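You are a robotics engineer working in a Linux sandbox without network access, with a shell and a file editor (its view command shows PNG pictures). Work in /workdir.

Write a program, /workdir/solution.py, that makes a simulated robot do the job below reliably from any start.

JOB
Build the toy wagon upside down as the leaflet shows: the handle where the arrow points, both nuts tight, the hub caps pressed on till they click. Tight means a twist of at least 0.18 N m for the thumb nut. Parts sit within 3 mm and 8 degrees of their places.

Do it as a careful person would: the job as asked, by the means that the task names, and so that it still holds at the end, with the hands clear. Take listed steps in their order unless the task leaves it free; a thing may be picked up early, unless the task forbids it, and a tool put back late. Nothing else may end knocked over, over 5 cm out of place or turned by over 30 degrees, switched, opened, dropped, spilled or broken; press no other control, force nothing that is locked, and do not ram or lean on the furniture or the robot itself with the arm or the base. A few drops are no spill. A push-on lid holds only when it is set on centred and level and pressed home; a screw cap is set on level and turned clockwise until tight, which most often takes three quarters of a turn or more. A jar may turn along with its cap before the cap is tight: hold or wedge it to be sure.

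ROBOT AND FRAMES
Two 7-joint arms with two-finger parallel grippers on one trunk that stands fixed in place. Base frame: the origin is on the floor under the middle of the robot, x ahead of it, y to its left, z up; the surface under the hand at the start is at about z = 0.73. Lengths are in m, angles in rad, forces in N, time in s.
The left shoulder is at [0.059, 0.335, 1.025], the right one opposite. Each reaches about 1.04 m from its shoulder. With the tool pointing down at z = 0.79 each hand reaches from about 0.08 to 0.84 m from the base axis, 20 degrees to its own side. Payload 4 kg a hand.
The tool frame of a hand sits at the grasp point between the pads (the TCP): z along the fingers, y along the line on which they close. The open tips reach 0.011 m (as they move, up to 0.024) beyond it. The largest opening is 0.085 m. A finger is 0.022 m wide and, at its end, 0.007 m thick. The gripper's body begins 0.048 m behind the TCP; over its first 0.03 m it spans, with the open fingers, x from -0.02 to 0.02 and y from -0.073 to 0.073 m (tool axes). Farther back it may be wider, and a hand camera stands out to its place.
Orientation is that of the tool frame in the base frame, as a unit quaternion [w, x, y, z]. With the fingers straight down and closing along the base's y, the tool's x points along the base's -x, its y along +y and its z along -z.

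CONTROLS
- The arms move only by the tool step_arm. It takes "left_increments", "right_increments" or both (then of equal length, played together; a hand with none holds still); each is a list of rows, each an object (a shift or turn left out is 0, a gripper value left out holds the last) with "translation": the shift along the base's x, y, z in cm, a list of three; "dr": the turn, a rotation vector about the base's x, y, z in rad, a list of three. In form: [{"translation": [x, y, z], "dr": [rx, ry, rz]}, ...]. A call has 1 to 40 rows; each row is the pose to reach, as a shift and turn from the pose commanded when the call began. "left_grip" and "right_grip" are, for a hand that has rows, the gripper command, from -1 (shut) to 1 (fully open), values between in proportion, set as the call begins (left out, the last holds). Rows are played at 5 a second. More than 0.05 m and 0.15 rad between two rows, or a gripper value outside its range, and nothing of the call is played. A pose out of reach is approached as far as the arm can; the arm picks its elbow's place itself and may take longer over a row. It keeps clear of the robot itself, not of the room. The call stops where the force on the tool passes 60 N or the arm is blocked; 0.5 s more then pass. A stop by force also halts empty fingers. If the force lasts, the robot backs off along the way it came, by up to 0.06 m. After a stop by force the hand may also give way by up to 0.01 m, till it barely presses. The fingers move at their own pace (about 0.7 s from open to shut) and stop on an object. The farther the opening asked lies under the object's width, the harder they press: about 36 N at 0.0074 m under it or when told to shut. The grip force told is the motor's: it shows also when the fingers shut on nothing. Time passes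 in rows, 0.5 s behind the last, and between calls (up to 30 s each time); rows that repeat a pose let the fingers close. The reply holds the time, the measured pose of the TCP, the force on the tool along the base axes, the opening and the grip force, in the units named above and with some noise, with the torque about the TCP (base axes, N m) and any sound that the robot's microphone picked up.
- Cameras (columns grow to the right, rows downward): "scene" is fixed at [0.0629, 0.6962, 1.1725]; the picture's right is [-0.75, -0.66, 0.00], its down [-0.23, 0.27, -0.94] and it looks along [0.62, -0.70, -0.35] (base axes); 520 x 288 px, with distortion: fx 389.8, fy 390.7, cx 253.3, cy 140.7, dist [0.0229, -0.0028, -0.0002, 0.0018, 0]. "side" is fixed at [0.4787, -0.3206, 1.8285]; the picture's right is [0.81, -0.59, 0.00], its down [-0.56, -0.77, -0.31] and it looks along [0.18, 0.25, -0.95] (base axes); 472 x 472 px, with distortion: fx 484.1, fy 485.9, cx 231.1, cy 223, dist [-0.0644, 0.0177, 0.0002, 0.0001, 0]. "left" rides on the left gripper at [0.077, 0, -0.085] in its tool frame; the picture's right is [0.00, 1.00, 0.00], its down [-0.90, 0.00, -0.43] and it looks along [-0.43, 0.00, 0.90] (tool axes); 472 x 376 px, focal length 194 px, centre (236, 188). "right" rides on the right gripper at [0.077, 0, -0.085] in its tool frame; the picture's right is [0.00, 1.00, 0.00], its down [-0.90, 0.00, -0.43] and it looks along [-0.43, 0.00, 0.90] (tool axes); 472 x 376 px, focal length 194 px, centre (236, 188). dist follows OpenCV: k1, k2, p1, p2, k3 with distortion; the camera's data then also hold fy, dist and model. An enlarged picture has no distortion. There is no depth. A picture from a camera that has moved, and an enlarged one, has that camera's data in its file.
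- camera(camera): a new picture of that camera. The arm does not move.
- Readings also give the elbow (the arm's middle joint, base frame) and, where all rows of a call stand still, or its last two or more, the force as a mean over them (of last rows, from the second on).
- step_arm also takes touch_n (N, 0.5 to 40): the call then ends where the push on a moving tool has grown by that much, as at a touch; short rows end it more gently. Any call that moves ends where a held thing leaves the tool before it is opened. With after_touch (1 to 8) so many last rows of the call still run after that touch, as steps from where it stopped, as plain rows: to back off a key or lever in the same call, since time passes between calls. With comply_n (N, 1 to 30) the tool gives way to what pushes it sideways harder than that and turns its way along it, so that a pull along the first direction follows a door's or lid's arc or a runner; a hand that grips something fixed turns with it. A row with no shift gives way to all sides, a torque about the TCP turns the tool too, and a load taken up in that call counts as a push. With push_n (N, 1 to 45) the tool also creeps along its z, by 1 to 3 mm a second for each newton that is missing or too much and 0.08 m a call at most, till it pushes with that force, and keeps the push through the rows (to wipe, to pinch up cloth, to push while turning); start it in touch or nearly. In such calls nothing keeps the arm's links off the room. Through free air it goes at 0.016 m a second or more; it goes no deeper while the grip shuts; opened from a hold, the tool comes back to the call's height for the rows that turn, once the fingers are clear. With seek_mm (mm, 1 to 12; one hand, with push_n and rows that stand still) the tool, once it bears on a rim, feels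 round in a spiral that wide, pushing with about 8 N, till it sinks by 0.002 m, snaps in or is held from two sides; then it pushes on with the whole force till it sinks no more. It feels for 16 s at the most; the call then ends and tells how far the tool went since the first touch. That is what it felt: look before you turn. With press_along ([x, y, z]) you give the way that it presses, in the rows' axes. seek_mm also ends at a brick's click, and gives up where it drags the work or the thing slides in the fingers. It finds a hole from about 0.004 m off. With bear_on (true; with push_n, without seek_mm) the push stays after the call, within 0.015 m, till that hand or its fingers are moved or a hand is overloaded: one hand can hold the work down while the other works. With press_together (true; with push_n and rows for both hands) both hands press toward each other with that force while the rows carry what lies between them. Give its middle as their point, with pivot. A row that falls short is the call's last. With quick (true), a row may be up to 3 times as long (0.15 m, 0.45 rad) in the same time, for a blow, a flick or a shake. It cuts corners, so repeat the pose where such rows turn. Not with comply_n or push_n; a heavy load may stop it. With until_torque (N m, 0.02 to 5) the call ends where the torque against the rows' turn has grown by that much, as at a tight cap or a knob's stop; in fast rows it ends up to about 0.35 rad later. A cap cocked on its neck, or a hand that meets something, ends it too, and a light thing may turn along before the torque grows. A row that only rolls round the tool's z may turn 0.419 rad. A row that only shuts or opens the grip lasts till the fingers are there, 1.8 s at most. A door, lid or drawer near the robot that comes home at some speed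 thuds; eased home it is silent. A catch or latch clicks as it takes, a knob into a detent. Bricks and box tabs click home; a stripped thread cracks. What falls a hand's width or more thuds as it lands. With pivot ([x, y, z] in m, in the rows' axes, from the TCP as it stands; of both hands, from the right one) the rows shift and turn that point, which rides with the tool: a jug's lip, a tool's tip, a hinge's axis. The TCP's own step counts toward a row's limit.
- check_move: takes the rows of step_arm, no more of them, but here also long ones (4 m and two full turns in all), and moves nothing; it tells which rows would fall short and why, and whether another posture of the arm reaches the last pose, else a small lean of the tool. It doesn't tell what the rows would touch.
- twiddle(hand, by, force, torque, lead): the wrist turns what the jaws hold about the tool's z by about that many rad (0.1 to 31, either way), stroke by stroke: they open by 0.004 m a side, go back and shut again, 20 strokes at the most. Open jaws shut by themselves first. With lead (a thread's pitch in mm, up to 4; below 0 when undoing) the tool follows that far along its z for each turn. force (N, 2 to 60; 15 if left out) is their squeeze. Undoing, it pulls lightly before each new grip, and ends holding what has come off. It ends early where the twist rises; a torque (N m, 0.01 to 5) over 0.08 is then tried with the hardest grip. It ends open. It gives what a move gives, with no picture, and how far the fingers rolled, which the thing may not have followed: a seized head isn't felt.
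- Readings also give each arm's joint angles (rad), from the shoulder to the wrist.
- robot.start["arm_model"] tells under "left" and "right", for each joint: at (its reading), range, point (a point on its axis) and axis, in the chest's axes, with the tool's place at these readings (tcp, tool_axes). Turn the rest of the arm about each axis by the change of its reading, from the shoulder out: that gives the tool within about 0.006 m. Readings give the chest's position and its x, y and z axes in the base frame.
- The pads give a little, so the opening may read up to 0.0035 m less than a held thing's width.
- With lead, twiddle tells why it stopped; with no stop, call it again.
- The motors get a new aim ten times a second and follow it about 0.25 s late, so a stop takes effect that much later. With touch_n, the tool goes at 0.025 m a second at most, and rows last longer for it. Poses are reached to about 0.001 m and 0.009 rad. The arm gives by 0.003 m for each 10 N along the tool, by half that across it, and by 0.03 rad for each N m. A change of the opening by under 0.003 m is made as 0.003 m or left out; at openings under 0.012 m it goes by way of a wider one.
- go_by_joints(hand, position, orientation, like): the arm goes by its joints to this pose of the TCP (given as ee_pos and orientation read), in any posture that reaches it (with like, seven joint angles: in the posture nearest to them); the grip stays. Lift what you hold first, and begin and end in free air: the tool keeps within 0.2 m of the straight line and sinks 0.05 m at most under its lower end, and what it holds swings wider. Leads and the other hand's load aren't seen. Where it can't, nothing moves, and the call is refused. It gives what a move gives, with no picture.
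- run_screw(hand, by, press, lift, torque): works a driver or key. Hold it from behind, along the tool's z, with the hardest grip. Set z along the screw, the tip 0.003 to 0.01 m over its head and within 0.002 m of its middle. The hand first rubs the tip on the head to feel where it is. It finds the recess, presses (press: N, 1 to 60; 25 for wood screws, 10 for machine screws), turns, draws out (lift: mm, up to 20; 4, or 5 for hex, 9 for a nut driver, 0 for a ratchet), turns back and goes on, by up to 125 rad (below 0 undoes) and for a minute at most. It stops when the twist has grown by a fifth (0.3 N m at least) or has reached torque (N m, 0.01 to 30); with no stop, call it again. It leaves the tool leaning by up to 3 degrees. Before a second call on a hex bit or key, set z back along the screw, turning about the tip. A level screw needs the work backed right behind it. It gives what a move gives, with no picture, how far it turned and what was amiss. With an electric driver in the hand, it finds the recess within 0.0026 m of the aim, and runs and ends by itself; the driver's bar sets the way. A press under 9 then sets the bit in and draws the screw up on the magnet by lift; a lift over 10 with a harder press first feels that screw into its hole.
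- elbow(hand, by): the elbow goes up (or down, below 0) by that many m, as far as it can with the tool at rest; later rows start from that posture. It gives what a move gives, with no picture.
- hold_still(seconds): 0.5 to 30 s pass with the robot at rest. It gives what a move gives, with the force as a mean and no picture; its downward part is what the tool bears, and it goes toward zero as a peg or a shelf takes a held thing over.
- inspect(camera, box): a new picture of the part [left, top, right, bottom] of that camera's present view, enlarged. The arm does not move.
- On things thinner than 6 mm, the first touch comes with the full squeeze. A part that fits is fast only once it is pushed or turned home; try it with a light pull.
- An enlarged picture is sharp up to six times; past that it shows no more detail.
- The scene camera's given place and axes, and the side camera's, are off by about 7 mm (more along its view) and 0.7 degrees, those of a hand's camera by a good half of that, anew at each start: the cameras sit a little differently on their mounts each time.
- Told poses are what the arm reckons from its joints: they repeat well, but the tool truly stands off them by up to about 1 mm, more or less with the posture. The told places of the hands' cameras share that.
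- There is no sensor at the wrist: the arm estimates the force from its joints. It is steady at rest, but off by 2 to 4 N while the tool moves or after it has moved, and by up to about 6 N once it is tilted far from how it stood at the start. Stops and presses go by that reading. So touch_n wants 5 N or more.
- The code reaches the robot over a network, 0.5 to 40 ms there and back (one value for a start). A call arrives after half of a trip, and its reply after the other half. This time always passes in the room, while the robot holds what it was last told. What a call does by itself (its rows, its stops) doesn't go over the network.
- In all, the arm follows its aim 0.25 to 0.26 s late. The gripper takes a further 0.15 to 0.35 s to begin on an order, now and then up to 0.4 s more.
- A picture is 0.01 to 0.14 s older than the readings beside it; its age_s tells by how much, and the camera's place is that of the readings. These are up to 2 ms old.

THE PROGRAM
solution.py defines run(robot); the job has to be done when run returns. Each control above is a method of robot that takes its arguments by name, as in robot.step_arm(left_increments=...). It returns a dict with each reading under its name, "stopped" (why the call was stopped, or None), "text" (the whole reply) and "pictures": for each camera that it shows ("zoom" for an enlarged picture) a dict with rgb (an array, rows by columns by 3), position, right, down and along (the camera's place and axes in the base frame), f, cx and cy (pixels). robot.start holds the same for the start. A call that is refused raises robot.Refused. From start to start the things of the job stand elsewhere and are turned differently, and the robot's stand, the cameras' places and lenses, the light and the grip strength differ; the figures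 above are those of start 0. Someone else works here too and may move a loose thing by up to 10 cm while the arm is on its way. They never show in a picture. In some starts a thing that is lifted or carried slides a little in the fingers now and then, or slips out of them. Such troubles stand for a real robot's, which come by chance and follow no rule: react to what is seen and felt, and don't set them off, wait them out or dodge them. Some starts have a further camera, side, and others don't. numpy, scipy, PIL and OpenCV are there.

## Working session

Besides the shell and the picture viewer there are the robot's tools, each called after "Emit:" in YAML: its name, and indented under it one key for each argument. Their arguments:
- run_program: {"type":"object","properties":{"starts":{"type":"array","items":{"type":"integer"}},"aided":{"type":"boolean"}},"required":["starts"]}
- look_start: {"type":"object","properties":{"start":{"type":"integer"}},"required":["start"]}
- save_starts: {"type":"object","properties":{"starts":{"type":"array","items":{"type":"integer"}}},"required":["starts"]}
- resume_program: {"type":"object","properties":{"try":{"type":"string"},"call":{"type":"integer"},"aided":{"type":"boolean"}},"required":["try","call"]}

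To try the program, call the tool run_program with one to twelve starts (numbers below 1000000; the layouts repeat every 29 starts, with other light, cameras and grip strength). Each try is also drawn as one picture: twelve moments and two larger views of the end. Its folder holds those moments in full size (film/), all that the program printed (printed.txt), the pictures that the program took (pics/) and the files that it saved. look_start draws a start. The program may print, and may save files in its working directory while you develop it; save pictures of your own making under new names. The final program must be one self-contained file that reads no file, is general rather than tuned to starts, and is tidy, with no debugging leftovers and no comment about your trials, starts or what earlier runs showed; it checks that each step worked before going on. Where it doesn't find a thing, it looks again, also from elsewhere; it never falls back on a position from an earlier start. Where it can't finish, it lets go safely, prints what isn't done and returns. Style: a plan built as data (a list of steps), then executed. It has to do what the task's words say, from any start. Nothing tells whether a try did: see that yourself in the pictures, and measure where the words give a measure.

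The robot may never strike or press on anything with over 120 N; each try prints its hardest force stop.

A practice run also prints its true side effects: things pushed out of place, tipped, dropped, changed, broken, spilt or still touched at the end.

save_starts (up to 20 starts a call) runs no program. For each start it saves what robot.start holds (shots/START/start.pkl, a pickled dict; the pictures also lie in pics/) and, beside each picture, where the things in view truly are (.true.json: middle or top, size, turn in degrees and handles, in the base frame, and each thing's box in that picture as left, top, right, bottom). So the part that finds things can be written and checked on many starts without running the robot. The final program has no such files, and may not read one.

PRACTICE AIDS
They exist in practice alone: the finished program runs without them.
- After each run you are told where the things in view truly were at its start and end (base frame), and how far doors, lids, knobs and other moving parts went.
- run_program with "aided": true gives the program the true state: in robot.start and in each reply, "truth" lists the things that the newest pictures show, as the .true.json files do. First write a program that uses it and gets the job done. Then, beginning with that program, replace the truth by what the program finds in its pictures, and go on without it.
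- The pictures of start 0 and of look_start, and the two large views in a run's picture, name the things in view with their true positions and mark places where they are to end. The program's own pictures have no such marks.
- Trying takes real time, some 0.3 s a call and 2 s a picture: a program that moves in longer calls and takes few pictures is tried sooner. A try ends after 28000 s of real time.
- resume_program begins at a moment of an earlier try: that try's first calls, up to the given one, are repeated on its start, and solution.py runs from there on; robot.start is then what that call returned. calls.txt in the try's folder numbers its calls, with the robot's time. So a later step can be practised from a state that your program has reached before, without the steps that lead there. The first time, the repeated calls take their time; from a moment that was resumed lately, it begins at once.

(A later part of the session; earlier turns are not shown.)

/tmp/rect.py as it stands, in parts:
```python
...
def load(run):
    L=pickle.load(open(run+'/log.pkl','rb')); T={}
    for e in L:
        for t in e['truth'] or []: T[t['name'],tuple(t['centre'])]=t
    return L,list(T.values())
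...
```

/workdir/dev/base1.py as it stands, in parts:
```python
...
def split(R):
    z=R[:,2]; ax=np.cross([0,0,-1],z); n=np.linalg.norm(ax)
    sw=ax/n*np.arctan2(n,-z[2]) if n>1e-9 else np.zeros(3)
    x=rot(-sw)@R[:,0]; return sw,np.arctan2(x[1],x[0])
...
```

```bash
cd /workdir; sed -n 1,33p runs/024_start70/out.txt | cut -c1-220; head -12 runs/024_start70/calls.txt
```

```text
survey  [#0 cpu 0 real 0]
  #1 7s travel 30 l [ 515.5  299.9 1040.5] F [ 0.8 -0.4 -0.4]  sw 0.0 q 0.1 0.7 -0.1 w 85.2/0    
  #2 9s travel 30 r [ 523.6 -326.4 1004.6] F [ 0.3 -0.6 -1. ]  sw 1.6 q 1.2 2.0 3.1 w 85.2/0   {'right hand out of reach, approached as far as the arm can': 'row 9 (row 9: joint 6, 7 at its end (1 is at the shoulder); sh
  #3 10s travel elbow r [ 523.6 -326.4 1005. ] F [ 0.1 -0.5 -1. ]  sw 1.6 q 1.2 2.0 3.1 w 85.2/0 {'by': np.float64(0.15)}  {'right hand out of reach, approached as far as the arm can': 'row 1'} 
  #4 10s travel 22 r [ 522.4 -327.  1004.9] F [ 0.6 -1.  -0.6]  sw 1.6 q 1.2 2.0 3.1 w 85.2/0   {'right hand out of reach, approached as far as the arm can': 'row 1 (row 1: joint 6, 7 at its end (1 is at the shoulder); s
  #5 11s travel elbow r [ 522.4 -326.9 1004.8] F [ 0.7 -0.9 -0.6]  sw 1.6 q 1.2 2.0 3.1 w 85.2/0 {'by': np.float64(0.15)}  {'right hand out of reach, approached as far as the arm can': 'row 1'} 
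  #6 12s travel 22 r [ 522.  -326.2 1005. ] F [ 0.6 -1.2 -0.9]  sw 1.6 q 1.2 2.0 3.1 w 85.2/0   {'right hand out of reach, approached as far as the arm can': 'row 1 (row 1: joint 6, 7 at its end (1 is at the shoulder); s
  #7 13s travel elbow r [ 522.  -326.3 1005. ] F [ 0.7 -1.2 -0.9]  sw 1.6 q 1.2 2.0 3.1 w 85.2/0 {'by': np.float64(0.15)}  {'right hand out of reach, approached as far as the arm can': 'row 1'} 
  #8 13s travel 22 r [ 521.5 -325.5 1003.8] F [ 0.6 -1.6 -1.4]  sw 1.6 q 1.2 2.0 3.1 w 85.2/0   {'right hand out of reach, approached as far as the arm can': 'row 1 (row 1: joint 6, 7 at its end (1 is at the shoulder); s
  #9 14s travel elbow r [ 521.5 -325.5 1003.8] F [ 0.7 -1.6 -1.4]  sw 1.6 q 1.2 2.0 3.1 w 85.2/0 {'by': np.float64(0.15)}  {'right hand out of reach, approached as far as the arm can': 'row 1'} 
TROUBLE survey the right arm did not get to its pose
recover  [#9 cpu 0 real 9]
  #10 15s recover 3 r [ 520.3 -325.3 1010.9] F [ 1.1 -0.3 -0.2]  sw 1.6 q 1.2 2.1 3.1 w 85.2/0   {'right hand out of reach, approached as far as the arm can': 'row 1 (row 1: joint 6, 7 at its end (1 is at the shoulder); 
  #11 16s travel 22 r [ 519.5 -324.2 1010.8] F [ 0.7 -0.5 -0.7]  sw 1.6 q 1.2 2.1 3.1 w 85.2/0   {'right hand out of reach, approached as far as the arm can': 'row 1 (row 1: joint 6, 7 at its end (1 is at the shoulder); 
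  #12 16s travel elbow r [ 519.5 -324.3 1010.8] F [ 0.6 -0.6 -0.7]  sw 1.6 q 1.2 2.1 3.1 w 85.2/0 {'by': np.float64(0.15)}  {'right hand out of reach, approached as far as the arm can': 'row 1'} 
  #13 17s travel 22 r [ 519.1 -323.4 1011.1] F [ 1.4 -0.3 -0.9]  sw 1.6 q 1.2 2.1 3.1 w 85.2/0   {'right hand out of reach, approached as far as the arm can': 'row 1 (row 1: joint 6, 7 at its end (1 is at the shoulder); 
  #14 18s travel elbow r [ 519.1 -323.6 1011.1] F [ 1.2 -0.2 -1. ]  sw 1.6 q 1.2 2.1 3.1 w 85.2/0 {'by': np.float64(0.15)}  {'right hand out of reach, approached as far as the arm can': 'row 1'} 
  #15 19s travel 22 r [ 519.  -323.6 1010. ] F [ 0.7 -0.7 -0.6]  sw 1.6 q 1.2 2.0 3.1 w 85.2/0   {'right hand out of reach, approached as far as the arm can': 'row 1 (row 1: joint 6, 7 at its end (1 is at the shoulder); 
  #16 20s travel elbow r [ 519.  -323.5 1010. ] F [ 0.9 -0.7 -0.6]  sw 1.6 q 1.2 2.0 3.1 w 85.2/0 {'by': np.float64(0.15)}  {'right hand out of reach, approached as far as the arm can': 'row 1'} 
  #17 20s travel 22 r [ 517.8 -323.4 1010. ] F [ 1.1 -0.8 -0.8]  sw 1.6 q 1.2 2.0 3.1 w 85.2/0   {'right hand out of reach, approached as far as the arm can': 'row 1 (row 1: joint 6, 7 at its end (1 is at the shoulder); 
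  #18 21s travel elbow r [ 517.8 -323.3 1010. ] F [ 0.9 -1.  -0.7]  sw 1.6 q 1.2 2.0 3.1 w 85.2/0 {'by': np.float64(0.15)}  {'right hand out of reach, approached as far as the arm can': 'row 1'} 
  #19 22s recover 1 r [ 514.6 -299.4 1040. ] F [ 0.1 -0.5 -0.7]  sw 1.5 q 1.1 2.1 3.1 w 85.2/0    
survey  [#19 cpu 0 real 13]
  #20 22s travel 22 r [ 514.6 -299.4 1039.7] F [ 0.  -0.6 -0.9]  sw 1.5 q 1.1 2.0 3.1 w 85.2/0   {'right hand out of reach, approached as far as the arm can': 'row 1 (row 1: joint 6, 7 at its end (1 is at the shoulder); 
  #21 23s travel elbow r [ 514.6 -299.4 1039.6] F [ 0.  -0.7 -0.9]  sw 1.5 q 1.1 2.0 3.1 w 85.2/0 {'by': np.float64(0.15)}  {'right hand out of reach, approached as far as the arm can': 'row 1'} 
  #22 24s travel 22 r [ 513.1 -298.8 1038.6] F [ 0.3 -1.5 -0.8]  sw 1.5 q 1.1 2.0 3.1 w 85.2/0   {'right hand out of reach, approached as far as the arm can': 'row 1 (row 1: joint 6, 7 at its end (1 is at the shoulder); 
  #23 25s travel elbow r [ 513.2 -298.8 1038.7] F [ 0.4 -1.5 -0.8]  sw 1.5 q 1.1 2.0 3.1 w 85.2/0 {'by': np.float64(0.15)}  {'right hand out of reach, approached as far as the arm can': 'row 1'} 
  #24 25s travel 22 r [ 513.2 -298.8 1038.6] F [ 0.4 -1.4 -0.8]  sw 1.5 q 1.1 2.0 3.1 w 85.2/0   {'right hand out of reach, approached as far as the arm can': 'row 1 (row 1: joint 6, 7 at its end (1 is at the shoulder); 
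  #25 26s travel elbow r [ 513.2 -298.8 1038.6] F [ 0.6 -1.6 -0.8]  sw 1.5 q 1.1 2.0 3.1 w 85.2/0 {'by': np.float64(0.15)}  {'right hand out of reach, approached as far as the arm can': 'row 1'} 
  #26 27s travel 22 r [ 512.5 -298.1 1038.6] F [ 0.9 -1.2 -0.8]  sw 1.5 q 1.1 2.0 3.1 w 85.2/0   {'right hand out of reach, approached as far as the arm can': 'row 1 (row 1: joint 6, 7 at its end (1 is at the shoulder); 
  #27 28s travel elbow r [ 512.5 -298.2 1038.6] F [ 0.8 -1.3 -0.7]  sw 1.5 q 1.1 2.0 3.1 w 85.2/0 {'by': np.float64(0.15)}  {'right hand out of reach, approached as far as the arm can': 'row 1'} 
TROUBLE survey the right arm did not get to its pose
recover  [#27 cpu 0 real 17]
1 6.6 s step_arm
2 8.9 s step_arm
3 9.7 s elbow
4 10.4 s step_arm
5 11.2 s elbow
6 11.9 s step_arm
7 12.7 s elbow
8 13.4 s step_arm
9 14.2 s elbow
10 14.9 s step_arm
11 15.7 s step_arm
12 16.5 s elbow
```

```bash
cd /workdir; grep -n ' ov\| id[0-9]\|^pick\|^fit_part\|exam' runs/024_start58/out.txt | cut -c1-200 | head -70
```

```text
4:  ov0 x1 ids 2 bed [707.2  30.8] -8.2 bias [-3.3  3.8 -0. ]  ODD bed [707.2  30.8 770. ] err 5 tilt 0/0 leaflet [816. -90.] -0.20
21:  ov2 x1 ids 2 bed [711.   28.1] -8.3 bias [0.5 1.  0.2] 
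38:  id10 handle NO r s 0.71 sup 0.43/134 at [ 580.2 -257.4  730. ] tilt 0.00
39:  id11 handle NO l s 0.67 sup 0.45/146 at [577.  218.2 731.2] tilt 0.14
40:  id14 beam ok l s 0.75 sup 0.72/90 at [579.2 272.4 730. ] tilt 0.00
41:  id23 washer NO r s 0.25 sup 0.88/24 at [ 547.  -293.   733.2] tilt 0.38
42:  id24 washer NO r s 0.25 sup 0.39/23 at [ 524.4 -319.6  734.2] tilt 0.37
43:  id25 washer NO r s 0.24 sup 0.69/32 at [ 555.8 -274.1  734.4] tilt 0.37
44:  id26 washer NO r s 0.24 sup 0.00/43 at [ 569.8 -245.2  730.2] tilt 0.00
45:  id27 washer NO r s 0.23 sup 0.72/18 at [ 517.3 -335.   730.3] tilt 0.00
46:  id28 washer NO r s 0.23 sup 0.67/30 at [ 586.1 -264.5  734.2] tilt 0.37
47:  id29 washer NO r s 0.22 sup 0.19/88 at [ 493.7 -300.3  735. ] tilt 0.37
48:  id30 washer NO l s 0.21 sup 0.24/88 at [492.5 273.4 734.3] tilt 0.38
51:  id31 washer NO l s 0.47 sup 0.72/88 at [1042.2  190.6  729.8] tilt 0.10
52:  id32 washer NO l s 0.42 sup 0.50/64 at [642.4  32.6 774.9] tilt 0.37
53:  id33 washer NO l s 0.40 sup 0.69/88 at [1043.5  110.2  733.4] tilt 0.40
54:  id34 washer NO r s 0.35 sup 0.46/54 at [641.8  53.3 774. ] tilt 0.36
55:  id35 washer NO l s 0.32 sup 0.51/88 at [622.7 101.8 774.5] tilt 0.37
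56:  id37 washer ok r s 0.30 sup 0.74/89 at [1042.8  240.8  729.9] tilt 0.00
59:  ov4 x2 ids 34 bed [712.1  29.1] -8.1 bias [-0.3 -0.2  0.1] MISSING {'stand': 1} ODD washer [1069.7   95.   735.9] err 377 tilt 22/0 TILTED washer [1069.7   95.   735.9] 22 ODD washer [1042.8  240
73:  id40 handle NO r s 0.70 sup 0.43/134 at [ 580.2 -257.3  729.6] tilt 0.00
74:  id41 handle NO l s 0.67 sup 0.45/146 at [576.8 218.1 731.1] tilt 0.14
75:  id42 handle NO l s 0.66 sup 0.45/146 at [582.2 324.  731.2] tilt 0.14
76:  id44 washer NO r s 0.30 sup 0.46/74 at [524.5 -16.6 773.9] tilt 0.37
77:  id45 washer NO l s 0.26 sup 0.60/70 at [534.3 -37.6 770.3] tilt 0.00
78:  id46 washer NO r s 0.26 sup 0.54/26 at [ 532.9 -313.6  732.8] tilt 0.37
79:  id47 washer NO r s 0.26 sup 0.44/88 at [510.6 -59.  773.3] tilt 0.37
80:  id48 washer NO r s 0.26 sup 0.41/90 at [511.6 -60.5 774.2] tilt 0.38
81:  id49 washer NO r s 0.25 sup 0.83/24 at [ 547.  -292.4  733.3] tilt 0.38
82:  id50 washer NO r s 0.23 sup 0.71/24 at [ 573.2 -255.1  734.4] tilt 0.37
83:  id51 washer NO r s 0.23 sup 0.40/88 at [554.6 -33.8 775.1] tilt 0.36
86:  id52 washer NO l s 0.44 sup 0.71/89 at [1032.3  185.1  733.7] tilt 0.35
87:  id53 washer NO l s 0.38 sup 0.73/88 at [1048.7  102.8  733.8] tilt 0.35
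88:  id54 washer NO r s 0.31 sup 0.47/62 at [664.2   3.8 773.2] tilt 0.37
89:  id55 washer ok l s 0.31 sup 0.73/88 at [1052.8  180.9  734.2] tilt 0.35
92:  ov8 x2 ids 18 bed [599.  -12.8] 2.9 bias [-0.4 -0.2  0.1] MISSING {'stand': 1} ODD washer [1069.7   95.   735.9] err 377 tilt 22/0 TILTED washer [1069.7   95.   735.9] 22 ODD washer [1053.2  180.
93:fit_part rear beam [#117 cpu 45 real 186]
94:pick left beam [579.2 272.4 730. ] [-1.62, 0.74, 0.0] -> [529.1 -16.4 770. ] [-1.52, 0.74, -0.0] score 0.36 [#117 cpu 45 real 186]
118:  id60 handle NO r s 0.71 sup 0.43/134 at [ 580.3 -257.7  729.8] tilt 0.00
119:  id62 washer NO r s 0.30 sup 0.55/49 at [519.1 -68.8 774.2] tilt 0.39
120:  id63 washer NO r s 0.25 sup 0.88/24 at [ 546.6 -294.5  735.1] tilt 0.37
121:  id64 washer NO r s 0.24 sup 0.94/16 at [ 557.9 -275.5  733.5] tilt 0.37
122:  id65 washer NO r s 0.23 sup 0.00/13 at [ 525.2 -321.1  734.3] tilt 0.37
123:  id66 washer NO r s 0.23 sup 0.56/43 at [541.9 -40.5 773.8] tilt 0.39
124:  id67 washer NO r s 0.21 sup 0.33/27 at [ 540.2 -335.   734. ] tilt 0.37
125:  id68 washer NO r s 0.21 sup 0.20/89 at [ 494.  -301.   734.2] tilt 0.37
126:  id69 washer NO r s 0.21 sup 0.79/24 at [ 573.5 -256.   735.2] tilt 0.37
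129:  id70 washer NO l s 0.45 sup 0.73/88 at [1041.8  190.9  729.8] tilt 0.10
130:  id71 washer ok l s 0.38 sup 0.76/89 at [1048.6  103.2  734.2] tilt 0.37
131:  id72 washer NO r s 0.29 sup 0.53/76 at [ 471.7 -149.4  733.9] tilt 0.36
132:  id73 washer NO l s 0.29 sup 0.44/89 at [472.9 152.7 733.9] tilt 0.36
133:  id74 washer ok r s 0.29 sup 0.76/89 at [1043.4  241.3  729.9] tilt 0.00
136:  ov12 x2 ids 19 bed [599.1 -12.9] 2.9 bias [-0.5  0.1  0.2] MISSING {'stand': 1} ODD washer [1048.7  103.9  736. ] err 374 tilt 21/0 TILTED washer [1048.7  103.9  736. ] 21 ODD washer [1043.4  24
138:  exam0 rear beam on=True sup 0.85 n 152 off [0.  1.2 0.4] [2.6 0.2 0.3]
139:fit_part front beam [#166 cpu 62 real 260]
140:pick right beam [ 549.6 -301.6  730.1] [0.97, -0.0, -0.0] -> [669.   -9.4 770. ] [1.62, -0.0, -0.0] score -0.28 [#166 cpu 62 real 260]
161:  id78 washer NO r s 0.32 sup 0.48/48 at [519.1 -68.2 774. ] tilt 0.38
162:  id79 washer NO r s 0.23 sup 0.46/52 at [544.7 -38.1 773.7] tilt 0.37
163:  id80 washer NO l s 0.21 sup 0.27/88 at [492.3 273.3 734. ] tilt 0.37
164:  id81 washer NO l s 0.20 sup 0.56/88 at [499.5  31.2 770.4] tilt 0.02
165:  id82 washer NO r s 0.18 sup 0.56/43 at [ 554.6 -389.4  730.2] tilt 0.00
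166:  id83 washer NO r s 0.16 sup 0.30/89 at [595.1 -30.5 773.9] tilt 0.36
167:  id84 washer NO r s 0.16 sup 0.20/44 at [ 487.6 -241.5  734.2] tilt 0.37
168:  id85 washer NO l s 0.16 sup 0.21/90 at [491.9 471.9 730.2] tilt 0.00
171:  id86 washer NO l s 0.44 sup 0.72/88 at [1042.   191.1  729.8] tilt 0.10
172:  id87 washer ok l s 0.31 sup 0.73/88 at [1058.1  186.9  733.6] tilt 0.39
175:  ov16 x2 ids 13 bed [599.  -12.8] 3.0 bias [-0.4  0.   0.1] MISSING {'stand': 1} ODD wheel [566.1 -76.5 757.5] err 229 tilt 60/90 TILTED wheel [566.1 -76.5 757.5] 60 ODD washer [1048.7  103.9  73
177:  exam1 front beam on=True sup 0.86 n 161 off [ 0.3 -0.3  0.2] [-0.   0.3  0.2]
178:fit_part front handle [#206 cpu 74 real 321]
179:pick left handle [906.2  82.2 730. ] [0.13, 0.45, -0.0] -> [765.8 380.7 730. ] [-0.52, 0.45, -0.0] score 1.90 [#206 cpu 75 real 322]
```

View /workdir/runs/024_start58/film.png

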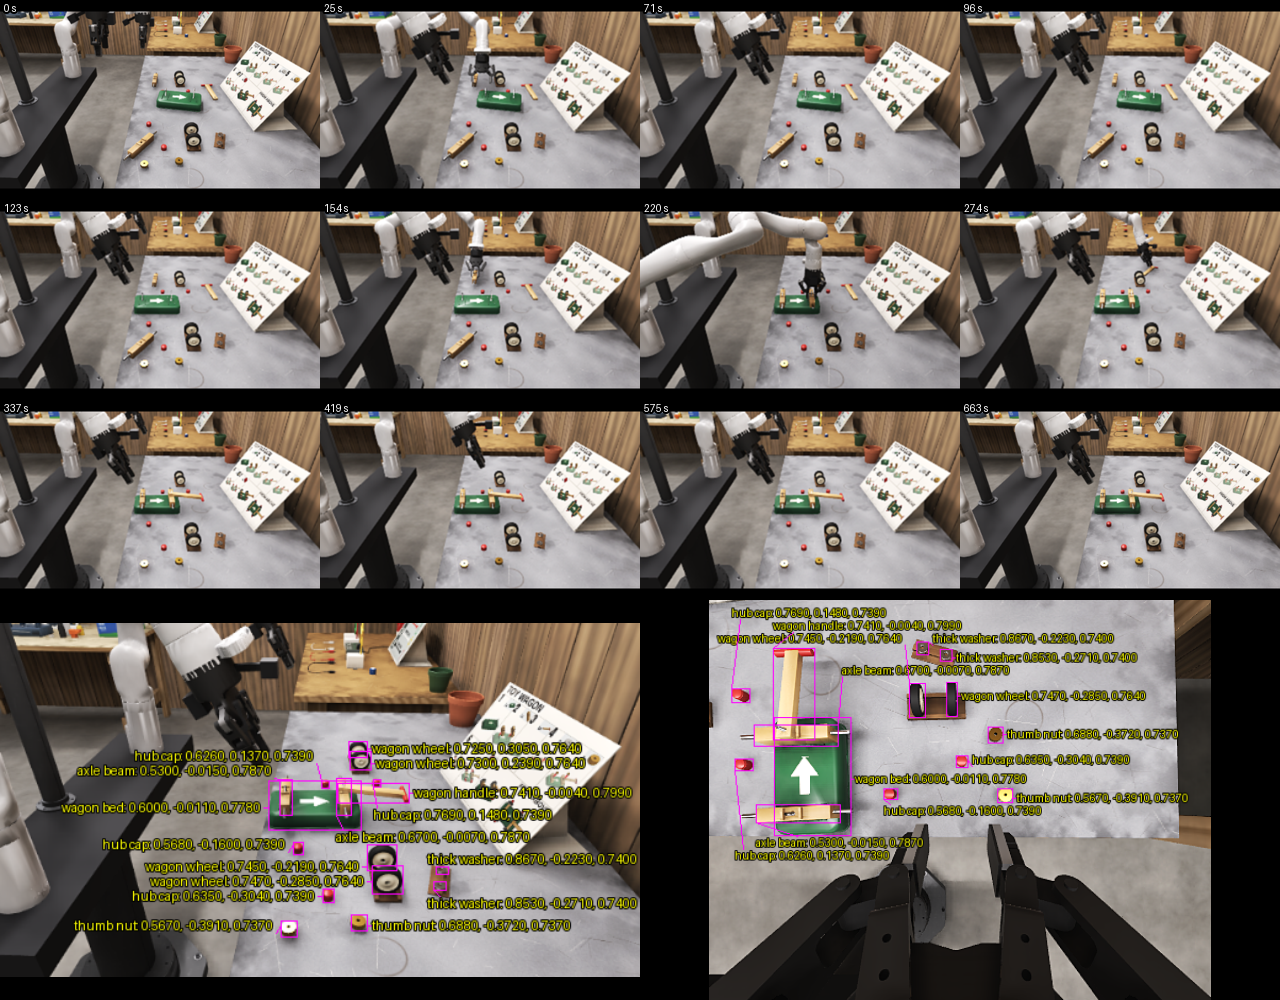

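```bash
cd /workdir; ls shots | sort -n | tr '\n' ' '; python - <<'E'
import pickle,glob,numpy as np
np.set_printoptions(precision=2,suppress=True,linewidth=200)
for d in sorted(glob.glob('shots/*'),key=lambda s:int(s.split('/')[1])):
    try: s=pickle.load(open(d+'/start.pkl','rb'))
    except Exception as e: print(d,e); continue
    print(d,np.array(s['left_ee_pos']),np.array(s['left_joint angles']),np.array(s['right_ee_pos']),np.array(s['right_joint angles']))
print(s['arm_model']['left'])
E
df -h /workdir /tmp; du -sh runs
```

```text
0 1 2 3 4 5 6 7 8 9 10 11 12 13 14 15 16 17 18 19 shots/0 [0.51 0.2  1.  ] [-0.23  0.54 -0.83  1.47  0.4   1.31  2.51] [ 0.46 -0.29  1.07] [-0.74  0.58 -1.43  1.5   0.58  1.55  2.46]
shots/1 [0.52 0.15 1.01] [-0.04  0.58 -0.71  1.35  0.37  1.35  2.47] [ 0.51 -0.19  1.04] [-0.2   0.52 -0.84  1.37  0.38  1.42  2.52]
shots/2 [0.52 0.16 1.01] [ 0.01  0.53 -0.58  1.35  0.29  1.35  2.55] [ 0.48 -0.25  1.04] [-0.57  0.58 -1.27  1.49  0.55  1.48  2.44]
shots/3 [0.43 0.17 1.1 ] [-0.06  0.28 -0.65  1.42  0.16  1.5   2.56] [ 0.5  -0.21  1.01] [-0.34  0.58 -1.    1.48  0.49  1.35  2.44]
shots/4 [0.53 0.14 1.03] [ 0.11  0.53 -0.48  1.27  0.24  1.4   2.57] [ 0.47 -0.28  1.01] [-0.69  0.69 -1.45  1.61  0.69  1.46  2.33]
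shots/5 [0.51 0.18 1.04] [-0.08  0.49 -0.66  1.34  0.3   1.41  2.58] [ 0.49 -0.24  1.  ] [-0.43  0.53 -0.99  1.58  0.46  1.28  2.51]
shots/6 [0.44 0.13 1.08] [ 0.11  0.33 -0.53  1.4   0.16  1.46  2.51] [ 0.49 -0.24  1.03] [-0.47  0.53 -1.09  1.49  0.47  1.4   2.5 ]
shots/7 [0.51 0.19 1.04] [-0.2   0.52 -0.82  1.38  0.38  1.41  2.52] [ 0.52 -0.29  1.  ] [-0.51  0.58 -0.99  1.49  0.49  1.34  2.62]
shots/8 [0.44 0.12 1.06] [ 0.12  0.36 -0.54  1.43  0.18  1.41  2.48] [ 0.44 -0.32  1.08] [-0.87  0.58 -1.53  1.53  0.58  1.58  2.49]
shots/9 [0.5  0.2  1.05] [-0.08  0.43 -0.55  1.37  0.22  1.41  2.67] [ 0.48 -0.26  1.03] [-0.59  0.57 -1.24  1.54  0.55  1.42  2.46]
shots/10 [0.45 0.11 1.08] [ 0.21  0.36 -0.46  1.36  0.16  1.46  2.48] [ 0.45 -0.31  1.03] [-0.83  0.68 -1.56  1.63  0.68  1.51  2.37]
shots/11 [0.51 0.2  0.99] [-0.24  0.56 -0.87  1.48  0.43  1.3   2.47] [ 0.46 -0.29  1.04] [-0.75  0.66 -1.49  1.59  0.66  1.51  2.38]
shots/12 [0.53 0.13 1.03] [ 0.03  0.58 -0.67  1.25  0.35  1.42  2.47] [ 0.42 -0.18  1.09] [-0.32  0.33 -0.99  1.47  0.27  1.49  2.48]
shots/13 [0.53 0.12 1.  ] [ 0.13  0.58 -0.52  1.27  0.28  1.36  2.5 ] [ 0.52 -0.36  1.01] [ 0.53  0.47  0.92  1.52 -0.38  1.33 -2.72]
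shots/14 [0.44 0.12 1.08] [ 0.23  0.33 -0.39  1.38  0.13  1.46  2.53] [ 0.46 -0.29  1.09] [-0.7   0.51 -1.34  1.42  0.5   1.59  2.54]
shots/15 [0.52 0.15 1.03] [-0.    0.53 -0.63  1.3   0.3   1.41  2.53] [ 0.49 -0.23  1.03] [-0.36  0.5  -0.94  1.47  0.4   1.38  2.55]
shots/16 [0.44 0.13 1.04] [ 0.09  0.35 -0.55  1.5   0.19  1.34  2.48] [ 0.48 -0.25  1.02] [-0.56  0.58 -1.22  1.54  0.55  1.41  2.44]
shots/17 [0.53 0.12 1.02] [ 0.09  0.58 -0.59  1.26  0.31  1.4   2.49] [ 0.49 -0.24  1.01] [-0.45  0.54 -1.06  1.53  0.48  1.35  2.48]
shots/18 [0.5  0.2  1.04] [-0.12  0.45 -0.61  1.4   0.26  1.37  2.64] [ 0.48 -0.26  1.05] [-0.59  0.58 -1.29  1.48  0.56  1.5   2.44]
shots/19 [0.53 0.14 1.01] [ 0.    0.58 -0.68  1.32  0.36  1.36  2.46] [ 0.47 -0.28  1.03] [-0.69  0.66 -1.44  1.57  0.65  1.49  2.36]
{'at': [0.0014, 0.58503, -0.68452, 1.31633, 0.36495, 1.36485, 2.4651], 'range': [[-3.05433, 3.05433], [-2.19911, 2.19911], [-3.05433, 3.05433], [0.03491, 2.53073], [-3.05433, 3.05433], [-2.04204, 2.04204], [-3.05433, 3.05433]], 'point': [[0.06, 0.33, -0.1284], [0.06, 0.3354, 0.0], [0.1762, 0.3416, 0.1754], [0.289, 0.3365, 0.353], [0.4447, 0.2038, 0.3126], [0.5255, 0.1387, 0.291], [0.5254, 0.1386, 0.1235]], 'axis': [[0.0, 0.0, -1.0], [0.0014, 1.0, 0.0], [0.5523, -0.0008, 0.8337], [0.5282, 0.774, -0.3492], [0.7632, -0.613, -0.2043], [0.6262, 0.7797, 0.0002], [0.0002, 0.0001, -1.0]], 'slides': [False, False, False, False, False, False, False], 'tcp': [0.5254, 0.1386, -0.0185], 'tool_axes': [[-1.0, 0.0003, -0.0002], [0.0003, 1.0, 0.0001], [0.0002, 0.0001, -1.0]]}
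Filesystem      Size  Used Avail Use% Mounted on
/dev/vda        252G  2.1G   80G   3% /
/dev/vda        252G  2.1G   80G   3% /
593M	runs
```

```bash
cd /workdir; grep -n ' ov\| id[0-9]\|^pick\|^fit_part\|exam' runs/024_start73/out.txt | cut -c1-260 | head -60
```

```text
4:  ov0 x1 ids 2 bed [715.8 -21.8] -1.3 bias [-0.6 -3.4 -0. ]  leaflet [824.  90.] 0.04
21:  ov2 x1 ids 2 bed [714.9 -19.6] -1.3 bias [-1.5 -1.1  0.1] 
38:  id10 handle NO r s 0.72 sup 0.45/146 at [ 570.8 -238.6  731.3] tilt 0.13
39:  id11 handle NO l s 0.69 sup 0.43/148 at [597.4 313.6 730.7] tilt 0.14
40:  id12 handle NO l s 0.69 sup 0.45/146 at [529.3 211.9 731.6] tilt 0.14
41:  id13 beam ok r s 0.83 sup 0.73/90 at [ 574.9 -291.8  730. ] tilt 0.00
42:  id14 beam ok l s 0.80 sup 0.73/90 at [558.5 257.7 730.1] tilt 0.00
52:  ov4 x4 ids 22 bed [713.2 -20.6] -0.9 bias [ 0.3 -0.1  0.1] MISSING {'handle': 1} ODD washer [ 828.7 -153.9  745.3] err 3 tilt 11/0 TILTED washer [ 828.7 -153.9  745.3] 11
53:pick right cap [558.5 -73.6 730. ] [0.7, 0.0, 0.0] -> [ 650. -290.  730.] [0.35, -0.0, -0.0] score 1.99 [#77 cpu 27 real 125]
72:  id28 handle NO r s 0.72 sup 0.47/141 at [ 570.9 -238.5  731.4] tilt 0.13
73:  id29 handle NO l s 0.70 sup 0.43/148 at [597.  313.5 730.8] tilt 0.15
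74:  id30 handle NO l s 0.69 sup 0.45/146 at [520.6 198.9 731.3] tilt 0.16
85:  ov12 x4 ids 7 bed [713.2 -20.2] -0.9 bias [0.2 0.1 0.1] MISSING {'handle': 1}
99:  id35 handle NO r s 0.72 sup 0.49/134 at [ 580.5 -344.7  731. ] tilt 0.14
100:  id36 handle NO l s 0.69 sup 0.43/148 at [597.2 313.4 730.7] tilt 0.15
101:  id37 handle NO l s 0.69 sup 0.43/148 at [596.7 313.1 731. ] tilt 0.16
111:  ov20 x4 ids 6 bed [597.6 -23.3] -6.3 bias [0.2 0.4 0.1] MISSING {'handle': 1}
126:  id41 handle NO r s 0.72 sup 0.45/146 at [ 570.9 -238.9  731.4] tilt 0.13
127:  id42 handle NO l s 0.70 sup 0.45/147 at [596.7 313.3 730.8] tilt 0.15
138:  ov28 x4 ids 4 bed [597.5 -11.2] -3.7 bias [0.1 0.4 0.1] MISSING {'handle': 1}
139:fit_part rear beam [#185 cpu 52 real 263]
140:pick left beam [558.5 257.7 730.1] [-2.16, 0.45, -0.0] -> [527.6  -6.6 770. ] [-1.64, 0.45, -0.0] score 0.42 [#185 cpu 52 real 264]
162:  id45 handle NO r s 0.72 sup 0.45/146 at [ 570.8 -238.7  731.4] tilt 0.13
172:  ov36 x4 ids 4 bed [597.4 -11.4] -3.7 bias [0.3 0.  0.1] MISSING {'handle': 1}
174:  exam0 rear beam on=True sup 0.88 n 139 off [ 0.2  1.2 -0.2] [ 1.5  0.1 -0.1]
175:fit_part front beam [#226 cpu 60 real 318]
176:pick right beam [ 574.9 -291.8  730. ] [1.66, 0.74, -0.0] -> [667.2 -15.9 770. ] [1.51, 0.74, -0.0] score 0.38 [#226 cpu 61 real 318]
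209:  ov44 x4 ids 4 bed [597.2 -11.2] -3.7 bias [0.2 0.5 0. ] MISSING {'handle': 1}
211:  exam1 front beam on=True sup 0.96 n 160 off [ 0.7 -0.1  0.7] [-0.7  0.1 -0. ]
212:fit_part front handle [#269 cpu 70 real 374]
226:  ov52 x4 ids 3 bed [597.3 -11.1] -3.7 bias [0.1 0.2 0.1] MISSING {'handle': 1}
228:  exam2 front handle on=False sup 0.12 n 296 off [-0.3  0.  15.7] [0.  0.2 2.4]
229:fit_part front handle [#292 cpu 78 real 402]
242:  ov60 x4 ids 2 bed [597.2 -11. ] -3.7 bias [0.1 0.2 0.1] MISSING {'handle': 1}
244:  exam3 front handle on=False sup 0.12 n 296 off [ 0.  -0.1 15.9] [0.  0.3 1.1]
245:fit_part front handle [#313 cpu 85 real 426]
259:  ov68 x4 ids 2 bed [597.4 -11.3] -3.7 bias [0.  0.1 0.1] MISSING {'handle': 1}
261:  exam4 front handle on=False sup 0.10 n 296 off [-0.4 -0.2 15.6] [0.1 0.1 2.3]
262:fit_part front handle [#335 cpu 92 real 453]
275:  ov76 x4 ids 2 bed [597.1 -11.2] -3.7 bias [0.2 0.3 0.1] MISSING {'handle': 1}
277:  exam5 front handle on=False sup 0.10 n 296 off [ 0.1  0.1 15.4] [-0.1  0.3 -0.4]
278:fit_part front handle [#356 cpu 98 real 478]
292:  ov84 x4 ids 2 bed [597.2 -11.1] -3.7 bias [0.2 0.4 0.1] MISSING {'handle': 1}
294:  exam6 front handle on=False sup 0.10 n 296 off [ 0.1 -0.  15.7] [ 0.1  0.3 -1.9]
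295:fit_part front handle [#378 cpu 105 real 503]
308:  ov92 x4 ids 2 bed [597.2 -11.1] -3.7 bias [0.2 0.4 0.1] MISSING {'handle': 1}
310:  exam7 front handle on=False sup 0.13 n 296 off [-0.3  0.2 16.2] [-0.1  0.2  0.5]
311:fit_part front handle [#399 cpu 112 real 527]
325:  ov100 x4 ids 2 bed [597.3 -11.1] -3.7 bias [0.1 0.1 0.1] MISSING {'handle': 1}
327:  exam8 front handle on=False sup 0.09 n 296 off [-0.1 -0.6 16.2] [ 0.3  0.3 -2.6]
328:  exam9 rear beam on=True sup 0.75 n 164 off [0.1 0.8 7.4] [ 2.  -0.1  0.1]
329:  exam10 front beam on=True sup 0.82 n 159 off [ 0.7 -0.   0.2] [-0.4  0.1 -0. ]
```

```bash
cd /workdir; grep -n ' ov\|^pick\|^fit_part\|exam\|^mend\|TROUBLE' runs/024_start60/out.txt | cut -c1-200 | head -90
```

```text
4:  ov0 x1 ids 2 bed [679.6   4.9] 6.2 bias [-4.2 -5.9  0.2]  ODD bed [679.6   4.9 770. ] err 5 tilt 0/0 leaflet [920. -30.] 0.10
21:  ov2 x1 ids 2 bed [679.4   6. ] 6.2 bias [-4.4 -4.8  0. ]  ODD bed [679.4   6.  770. ] err 6 tilt 0/0
41:  ov4 x1 ids 23 bed [675.7   1.1] 6.5 bias [-0.6  0.2  0.1] 
42:pick right cap [ 730.  -127.2  730. ] [0.35, 0.0, 0.0] -> [ 650. -260.  730.] [0.35, -0.0, -0.0] score 2.00 [#63 cpu 24 real 108]
64:  ov6 x1 ids 6 bed [675.6   1.2] 6.5 bias [-0.6  0.1  0. ] 
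83:  ov8 x1 ids 7 bed [596.5  -3.4] 9.1 bias [-0.6  0.1  0.1] 
103:  ov10 x1 ids 7 bed [597.6 -22.9] 6.2 bias [-0.8  0.1  0.1] 
120:  ov12 x1 ids 5 bed [596.4  -9.8] 3.7 bias [-0.9  0.1  0.1] 
121:fit_part rear beam [#145 cpu 45 real 218]
122:pick right beam [ 550.1 -223.7  730.1] [1.58, 0.45, -0.0] -> [526.6 -14.3 770. ] [1.64, 0.45, -0.0] score 1.14 [#145 cpu 45 real 219]
127:TROUBLE pick the beam is not where it was seen
134:  ov14 x1 ids 5 bed [596.3  -9.8] 3.7 bias [-0.8  0.2  0.1] 
136:  exam0 rear beam on=False sup 0.00 n 164 off [0. 0. 0.] [0. 0. 0.]
137:fit_part rear beam [#160 cpu 50 real 240]
138:pick right beam [ 524.  -319.6  730.1] [1.56, 0.45, 0.0] -> [526.5 -14.4 770. ] [1.64, 0.45, -0.0] score 0.19 [#160 cpu 50 real 241]
162:  ov16 x1 ids 4 bed [595.6  -9.2] 3.6 bias [-0.8  0.1  0. ] 
164:  exam1 rear beam on=True sup 0.83 n 139 off [0.2 1.  0.2] [ 2.  -0.   0.3]
165:fit_part front beam [#186 cpu 55 real 281]
166:pick left beam [584.4 296.3 730. ] [-1.69, 0.74, 0.0] -> [665.5  -4.8 770. ] [-1.51, 0.74, -0.0] score 0.20 [#186 cpu 55 real 281]
190:  ov18 x1 ids 2 bed [595.6  -9.2] 3.5 bias [-0.7  0.1  0. ] 
192:  exam2 front beam on=True sup 0.88 n 161 off [-0.2 -0.2  0.2] [-0.5 -0.  -0.2]
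193:fit_part front handle [#212 cpu 60 real 320]
194:pick left handle [802.9 134.6 729.8] [0.06, 0.3, -0.0] -> [590.7 315.8 730. ] [-1.05, 0.3, -0.0] score 1.87 [#212 cpu 61 real 322]
213:  ov20 x1 ids 3 bed [595.7  -9.2] 3.5 bias [-0.6  0.1  0.1] 
214:pick left handle [591.2 315.7 729.8] [0.53, 0.4, -0.0] -> [665.6  -4.9 800. ] [0.06, 0.4, -0.0] score -0.01 [#232 cpu 65 real 348]
237:  ov22 x1 ids 2 bed [595.5  -9.2] 3.5 bias [-0.6  0.2  0. ] 
239:  exam3 front handle on=True sup 0.86 n 246 off [-1.1  0.1  3. ] [0.1 7.8 0.1]
240:mend  [#257 cpu 69 real 377]
252:  ov24 x1 ids 2 bed [595.6  -9.1] 3.6 bias [-0.7  0.3  0.1] 
254:  exam4 front handle on=True sup 0.85 n 245 off [-1.1  0.2  3. ] [ 0.   7.8 -0.3]
255:mend  [#273 cpu 73 real 398]
267:  ov26 x1 ids 2 bed [595.9  -9.2] 3.6 bias [-0.8  0.2  0. ] 
269:  exam5 front handle on=True sup 0.85 n 245 off [-1.2  0.6  3. ] [ 0.1  7.8 -0.6]
270:mend  [#289 cpu 77 real 416]
282:  ov28 x1 ids 2 bed [596.3  -9. ] 3.6 bias [-0.8  0.3  0.1] 
284:  exam6 front handle on=True sup 0.84 n 245 off [-1.1  0.6  3. ] [0.1 7.8 0.3]
285:mend  [#305 cpu 80 real 438]
298:  ov30 x1 ids 2 bed [596.8  -8.7] 3.7 bias [-0.9  0.1  0.1] 
300:  exam7 front handle on=True sup 0.85 n 245 off [-1.   0.6  3. ] [0.1 7.8 0. ]
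301:mend  [#322 cpu 84 real 459]
313:  ov32 x1 ids 2 bed [597.3  -8.8] 3.7 bias [-0.8  0.4  0. ] 
315:  exam8 front handle on=True sup 0.85 n 245 off [-1.1  0.6  3. ] [ 0.1  7.8 -0.1]
316:mend  [#338 cpu 87 real 479]
328:  ov34 x1 ids 2 bed [597.3  -8.7] 3.7 bias [-0.8  0.3  0. ] 
330:  exam9 front handle on=True sup 0.84 n 245 off [-1.1  0.5  2.8] [0.1 7.4 0.1]
331:fit_part rear washer [#354 cpu 91 real 497]
332:pick right washer [ 837.9 -184.8  738. ] [1.05, 0.6, -0.0] -> [527.5 -13.3 800. ] [1.46, 0.6, -0.0] score -0.95 [#354 cpu 95 real 504]
354:  ov36 x1 ids 2 bed [597.4  -8.6] 3.7 bias [-0.8  0.1  0. ] 
356:  exam10 rear washer on=True sup 0.82 n 132 off [ 0.4 -0.5  0.3] [-0.2 -0.1  0. ]
357:fit_part front washer [#378 cpu 98 real 540]
358:pick right washer [ 833.6 -135.7  737.9] [1.22, 0.74, -0.0] -> [667.2  -4.1 811. ] [1.64, 0.74, -0.0] score -0.04 [#378 cpu 101 real 542]
380:  ov38 x1 ids 2 bed [597.3  -8.6] 3.7 bias [-0.8  0.2  0. ] 
382:  exam11 front washer on=True sup 0.89 n 132 off [ 0.1 -0.3  2.8] [ 0.1  0.7 -0. ]
383:fit_part rear nut [#402 cpu 104 real 573]
384:pick right nut [ 631.8 -327.7  730. ] [0.17, 0.0, -0.0] -> [527.5 -13.2 804. ] [1.64, -0.0, -0.0] score 0.17 [#402 cpu 104 real 574]
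404:  ov40 x1 ids 2 bed [596.8  -9. ] 3.7 bias [-0.9  0.2  0.1] 
406:  exam12 rear nut on=True sup 0.99 n 192 off [0.2 0.  6.1] [ 0.1  0.  -0. ]
407:fit_part front nut [#424 cpu 108 real 603]
408:pick right nut [ 818.1 -315.1  730. ] [0.0, 0.5, -0.0] -> [ 740. -380.  730.] [0.52, 0.5, -0.0] score 1.88 [#424 cpu 108 real 604]
425:  ov42 x1 ids 3 bed [596.7  -9.1] 3.7 bias [-0.8  0.2  0.1] 
426:pick right nut [ 740.  -380.2  730. ] [-0.0, -0.0, 0.0] -> [666.5  -4.6 815. ] [0.59, -0.0, -0.0] score -0.57 [#442 cpu 112 real 626]
451:  ov44 x1 ids 2 bed [596.6  -8.4] 3.9 bias [-0.7  0.2  0.1] 
453:  exam13 front nut on=True sup 0.98 n 192 off [-0.   0.2  7.2] [ 0.1  0.1 -0. ]
454:fit_part rear left wheel [#469 cpu 115 real 657]
455:pick left wheel [715.1 222.7 761.2] [-1.54, -0.01, 0.0] -> [521.8  60.  788. ] [-1.5, 0.0, -0.0] score 1.26 [#469 cpu 115 real 657]
482:  ov46 x1 ids 2 bed [596.7  -9.4] 4.3 bias [-0.6  0.1  0.1] 
484:  exam14 rear left wheel on=True sup 0.88 n 128 off [-0.3  0.3 -0.5] [-0.1  0.1  0. ]
485:fit_part rear right wheel [#497 cpu 119 real 702]
486:pick right wheel [ 741.1 -206.9  761.7] [1.64, -0.01, 0.0] -> [532.4 -87.7 788. ] [1.65, 0.0, -0.0] score 1.27 [#497 cpu 119 real 702]
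522:  ov48 x2 ids 7 bed [596.5  -8.6] 3.9 bias [-0.7  0.   0.1]  ODD cap [844.5   6.2 741.1] err 269 tilt 90/0 TILTED cap [844.5   6.2 741.1] 90
524:  exam15 rear right wheel on=True sup 0.91 n 128 off [-0.3 -0.6 -0.9] [ 0.4  0.1 -0. ]
525:fit_part front left wheel [#536 cpu 126 real 763]
526:pick left wheel [713.7 289.  760. ] [-1.54, 0.0, -0.0] -> [661.3  69.3 788. ] [-1.5, 0.0, -0.0] score 1.49 [#536 cpu 126 real 763]
551:  ov52 x1 ids 3 bed [596.6  -9. ] 3.7 bias [-0.7  0.2  0.1] 
553:  exam16 front left wheel on=True sup 0.94 n 128 off [-0.3 -0.3 -0.9] [ 0.2  0.2 -0. ]
554:fit_part front right wheel [#563 cpu 130 real 805]
555:pick right wheel [ 747.1 -273.1  760.4] [1.64, -0.01, 0.0] -> [671.2 -77.6 788. ] [1.64, 0.0, -0.0] score 1.63 [#563 cpu 130 real 805]
592:  ov54 x2 ids 7 bed [596.8  -8.2] 4.0 bias [-0.7  0.2  0. ]  ODD cap [531.5 274.9 738.9] err 7 tilt 0/0
594:  exam17 front right wheel on=True sup 0.98 n 127 off [-0.3 -0.2 -1. ] [0.2 0.1 0. ]
595:fit_part rear left cap [#603 cpu 137 real 875]
596:pick left cap [554.8 148.5 729.9] [-1.92, 0.78, 0.0] -> [521.   70.8 788. ] [1.64, -0.79, -0.0] score 1.96 [#603 cpu 138 real 876]
651:  ov58 x4 ids 9 bed [596.2  -5.8] 3.0 bias [-0.5  0.3  0. ] 
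653:  exam18 rear left cap on=True sup 1.00 n 65 off [-0.2 -0.8  0.8] [ 0.4 -0.6 -0. ]
654:fit_part rear right cap [#663 cpu 146 real 1017]
655:pick right cap [ 661.9 -191.8  730. ] [1.57, 0.78, -0.0] -> [530.7 -93.5 788. ] [-1.52, -0.79, -0.0] score 1.49 [#663 cpu 147 real 1017]
713:  ov66 x3 ids 8 bed [592.9  13.5] 0.4 bias [-0.8  0.2  0.1]  ODD cap [820.9  -6.7 740.9] err 304 tilt 90/0 TILTED cap [820.9  -6.7 740.9] 90
715:  exam19 rear right cap on=True sup 1.00 n 64 off [-0.2 -0.1 -0.7] [ 0.1 -0.6 -0. ]
716:fit_part front left cap [#721 cpu 154 real 1165]
717:pick left cap [ 650.5 -259.3  730. ] [-1.57, 0.78, 0.0] -> [662.3  98.2 788. ] [1.58, -0.79, -0.0] score -1.55 [#721 cpu 154 real 1165]
725:TROUBLE fit_part the right hand has no room to hold the wagon
```

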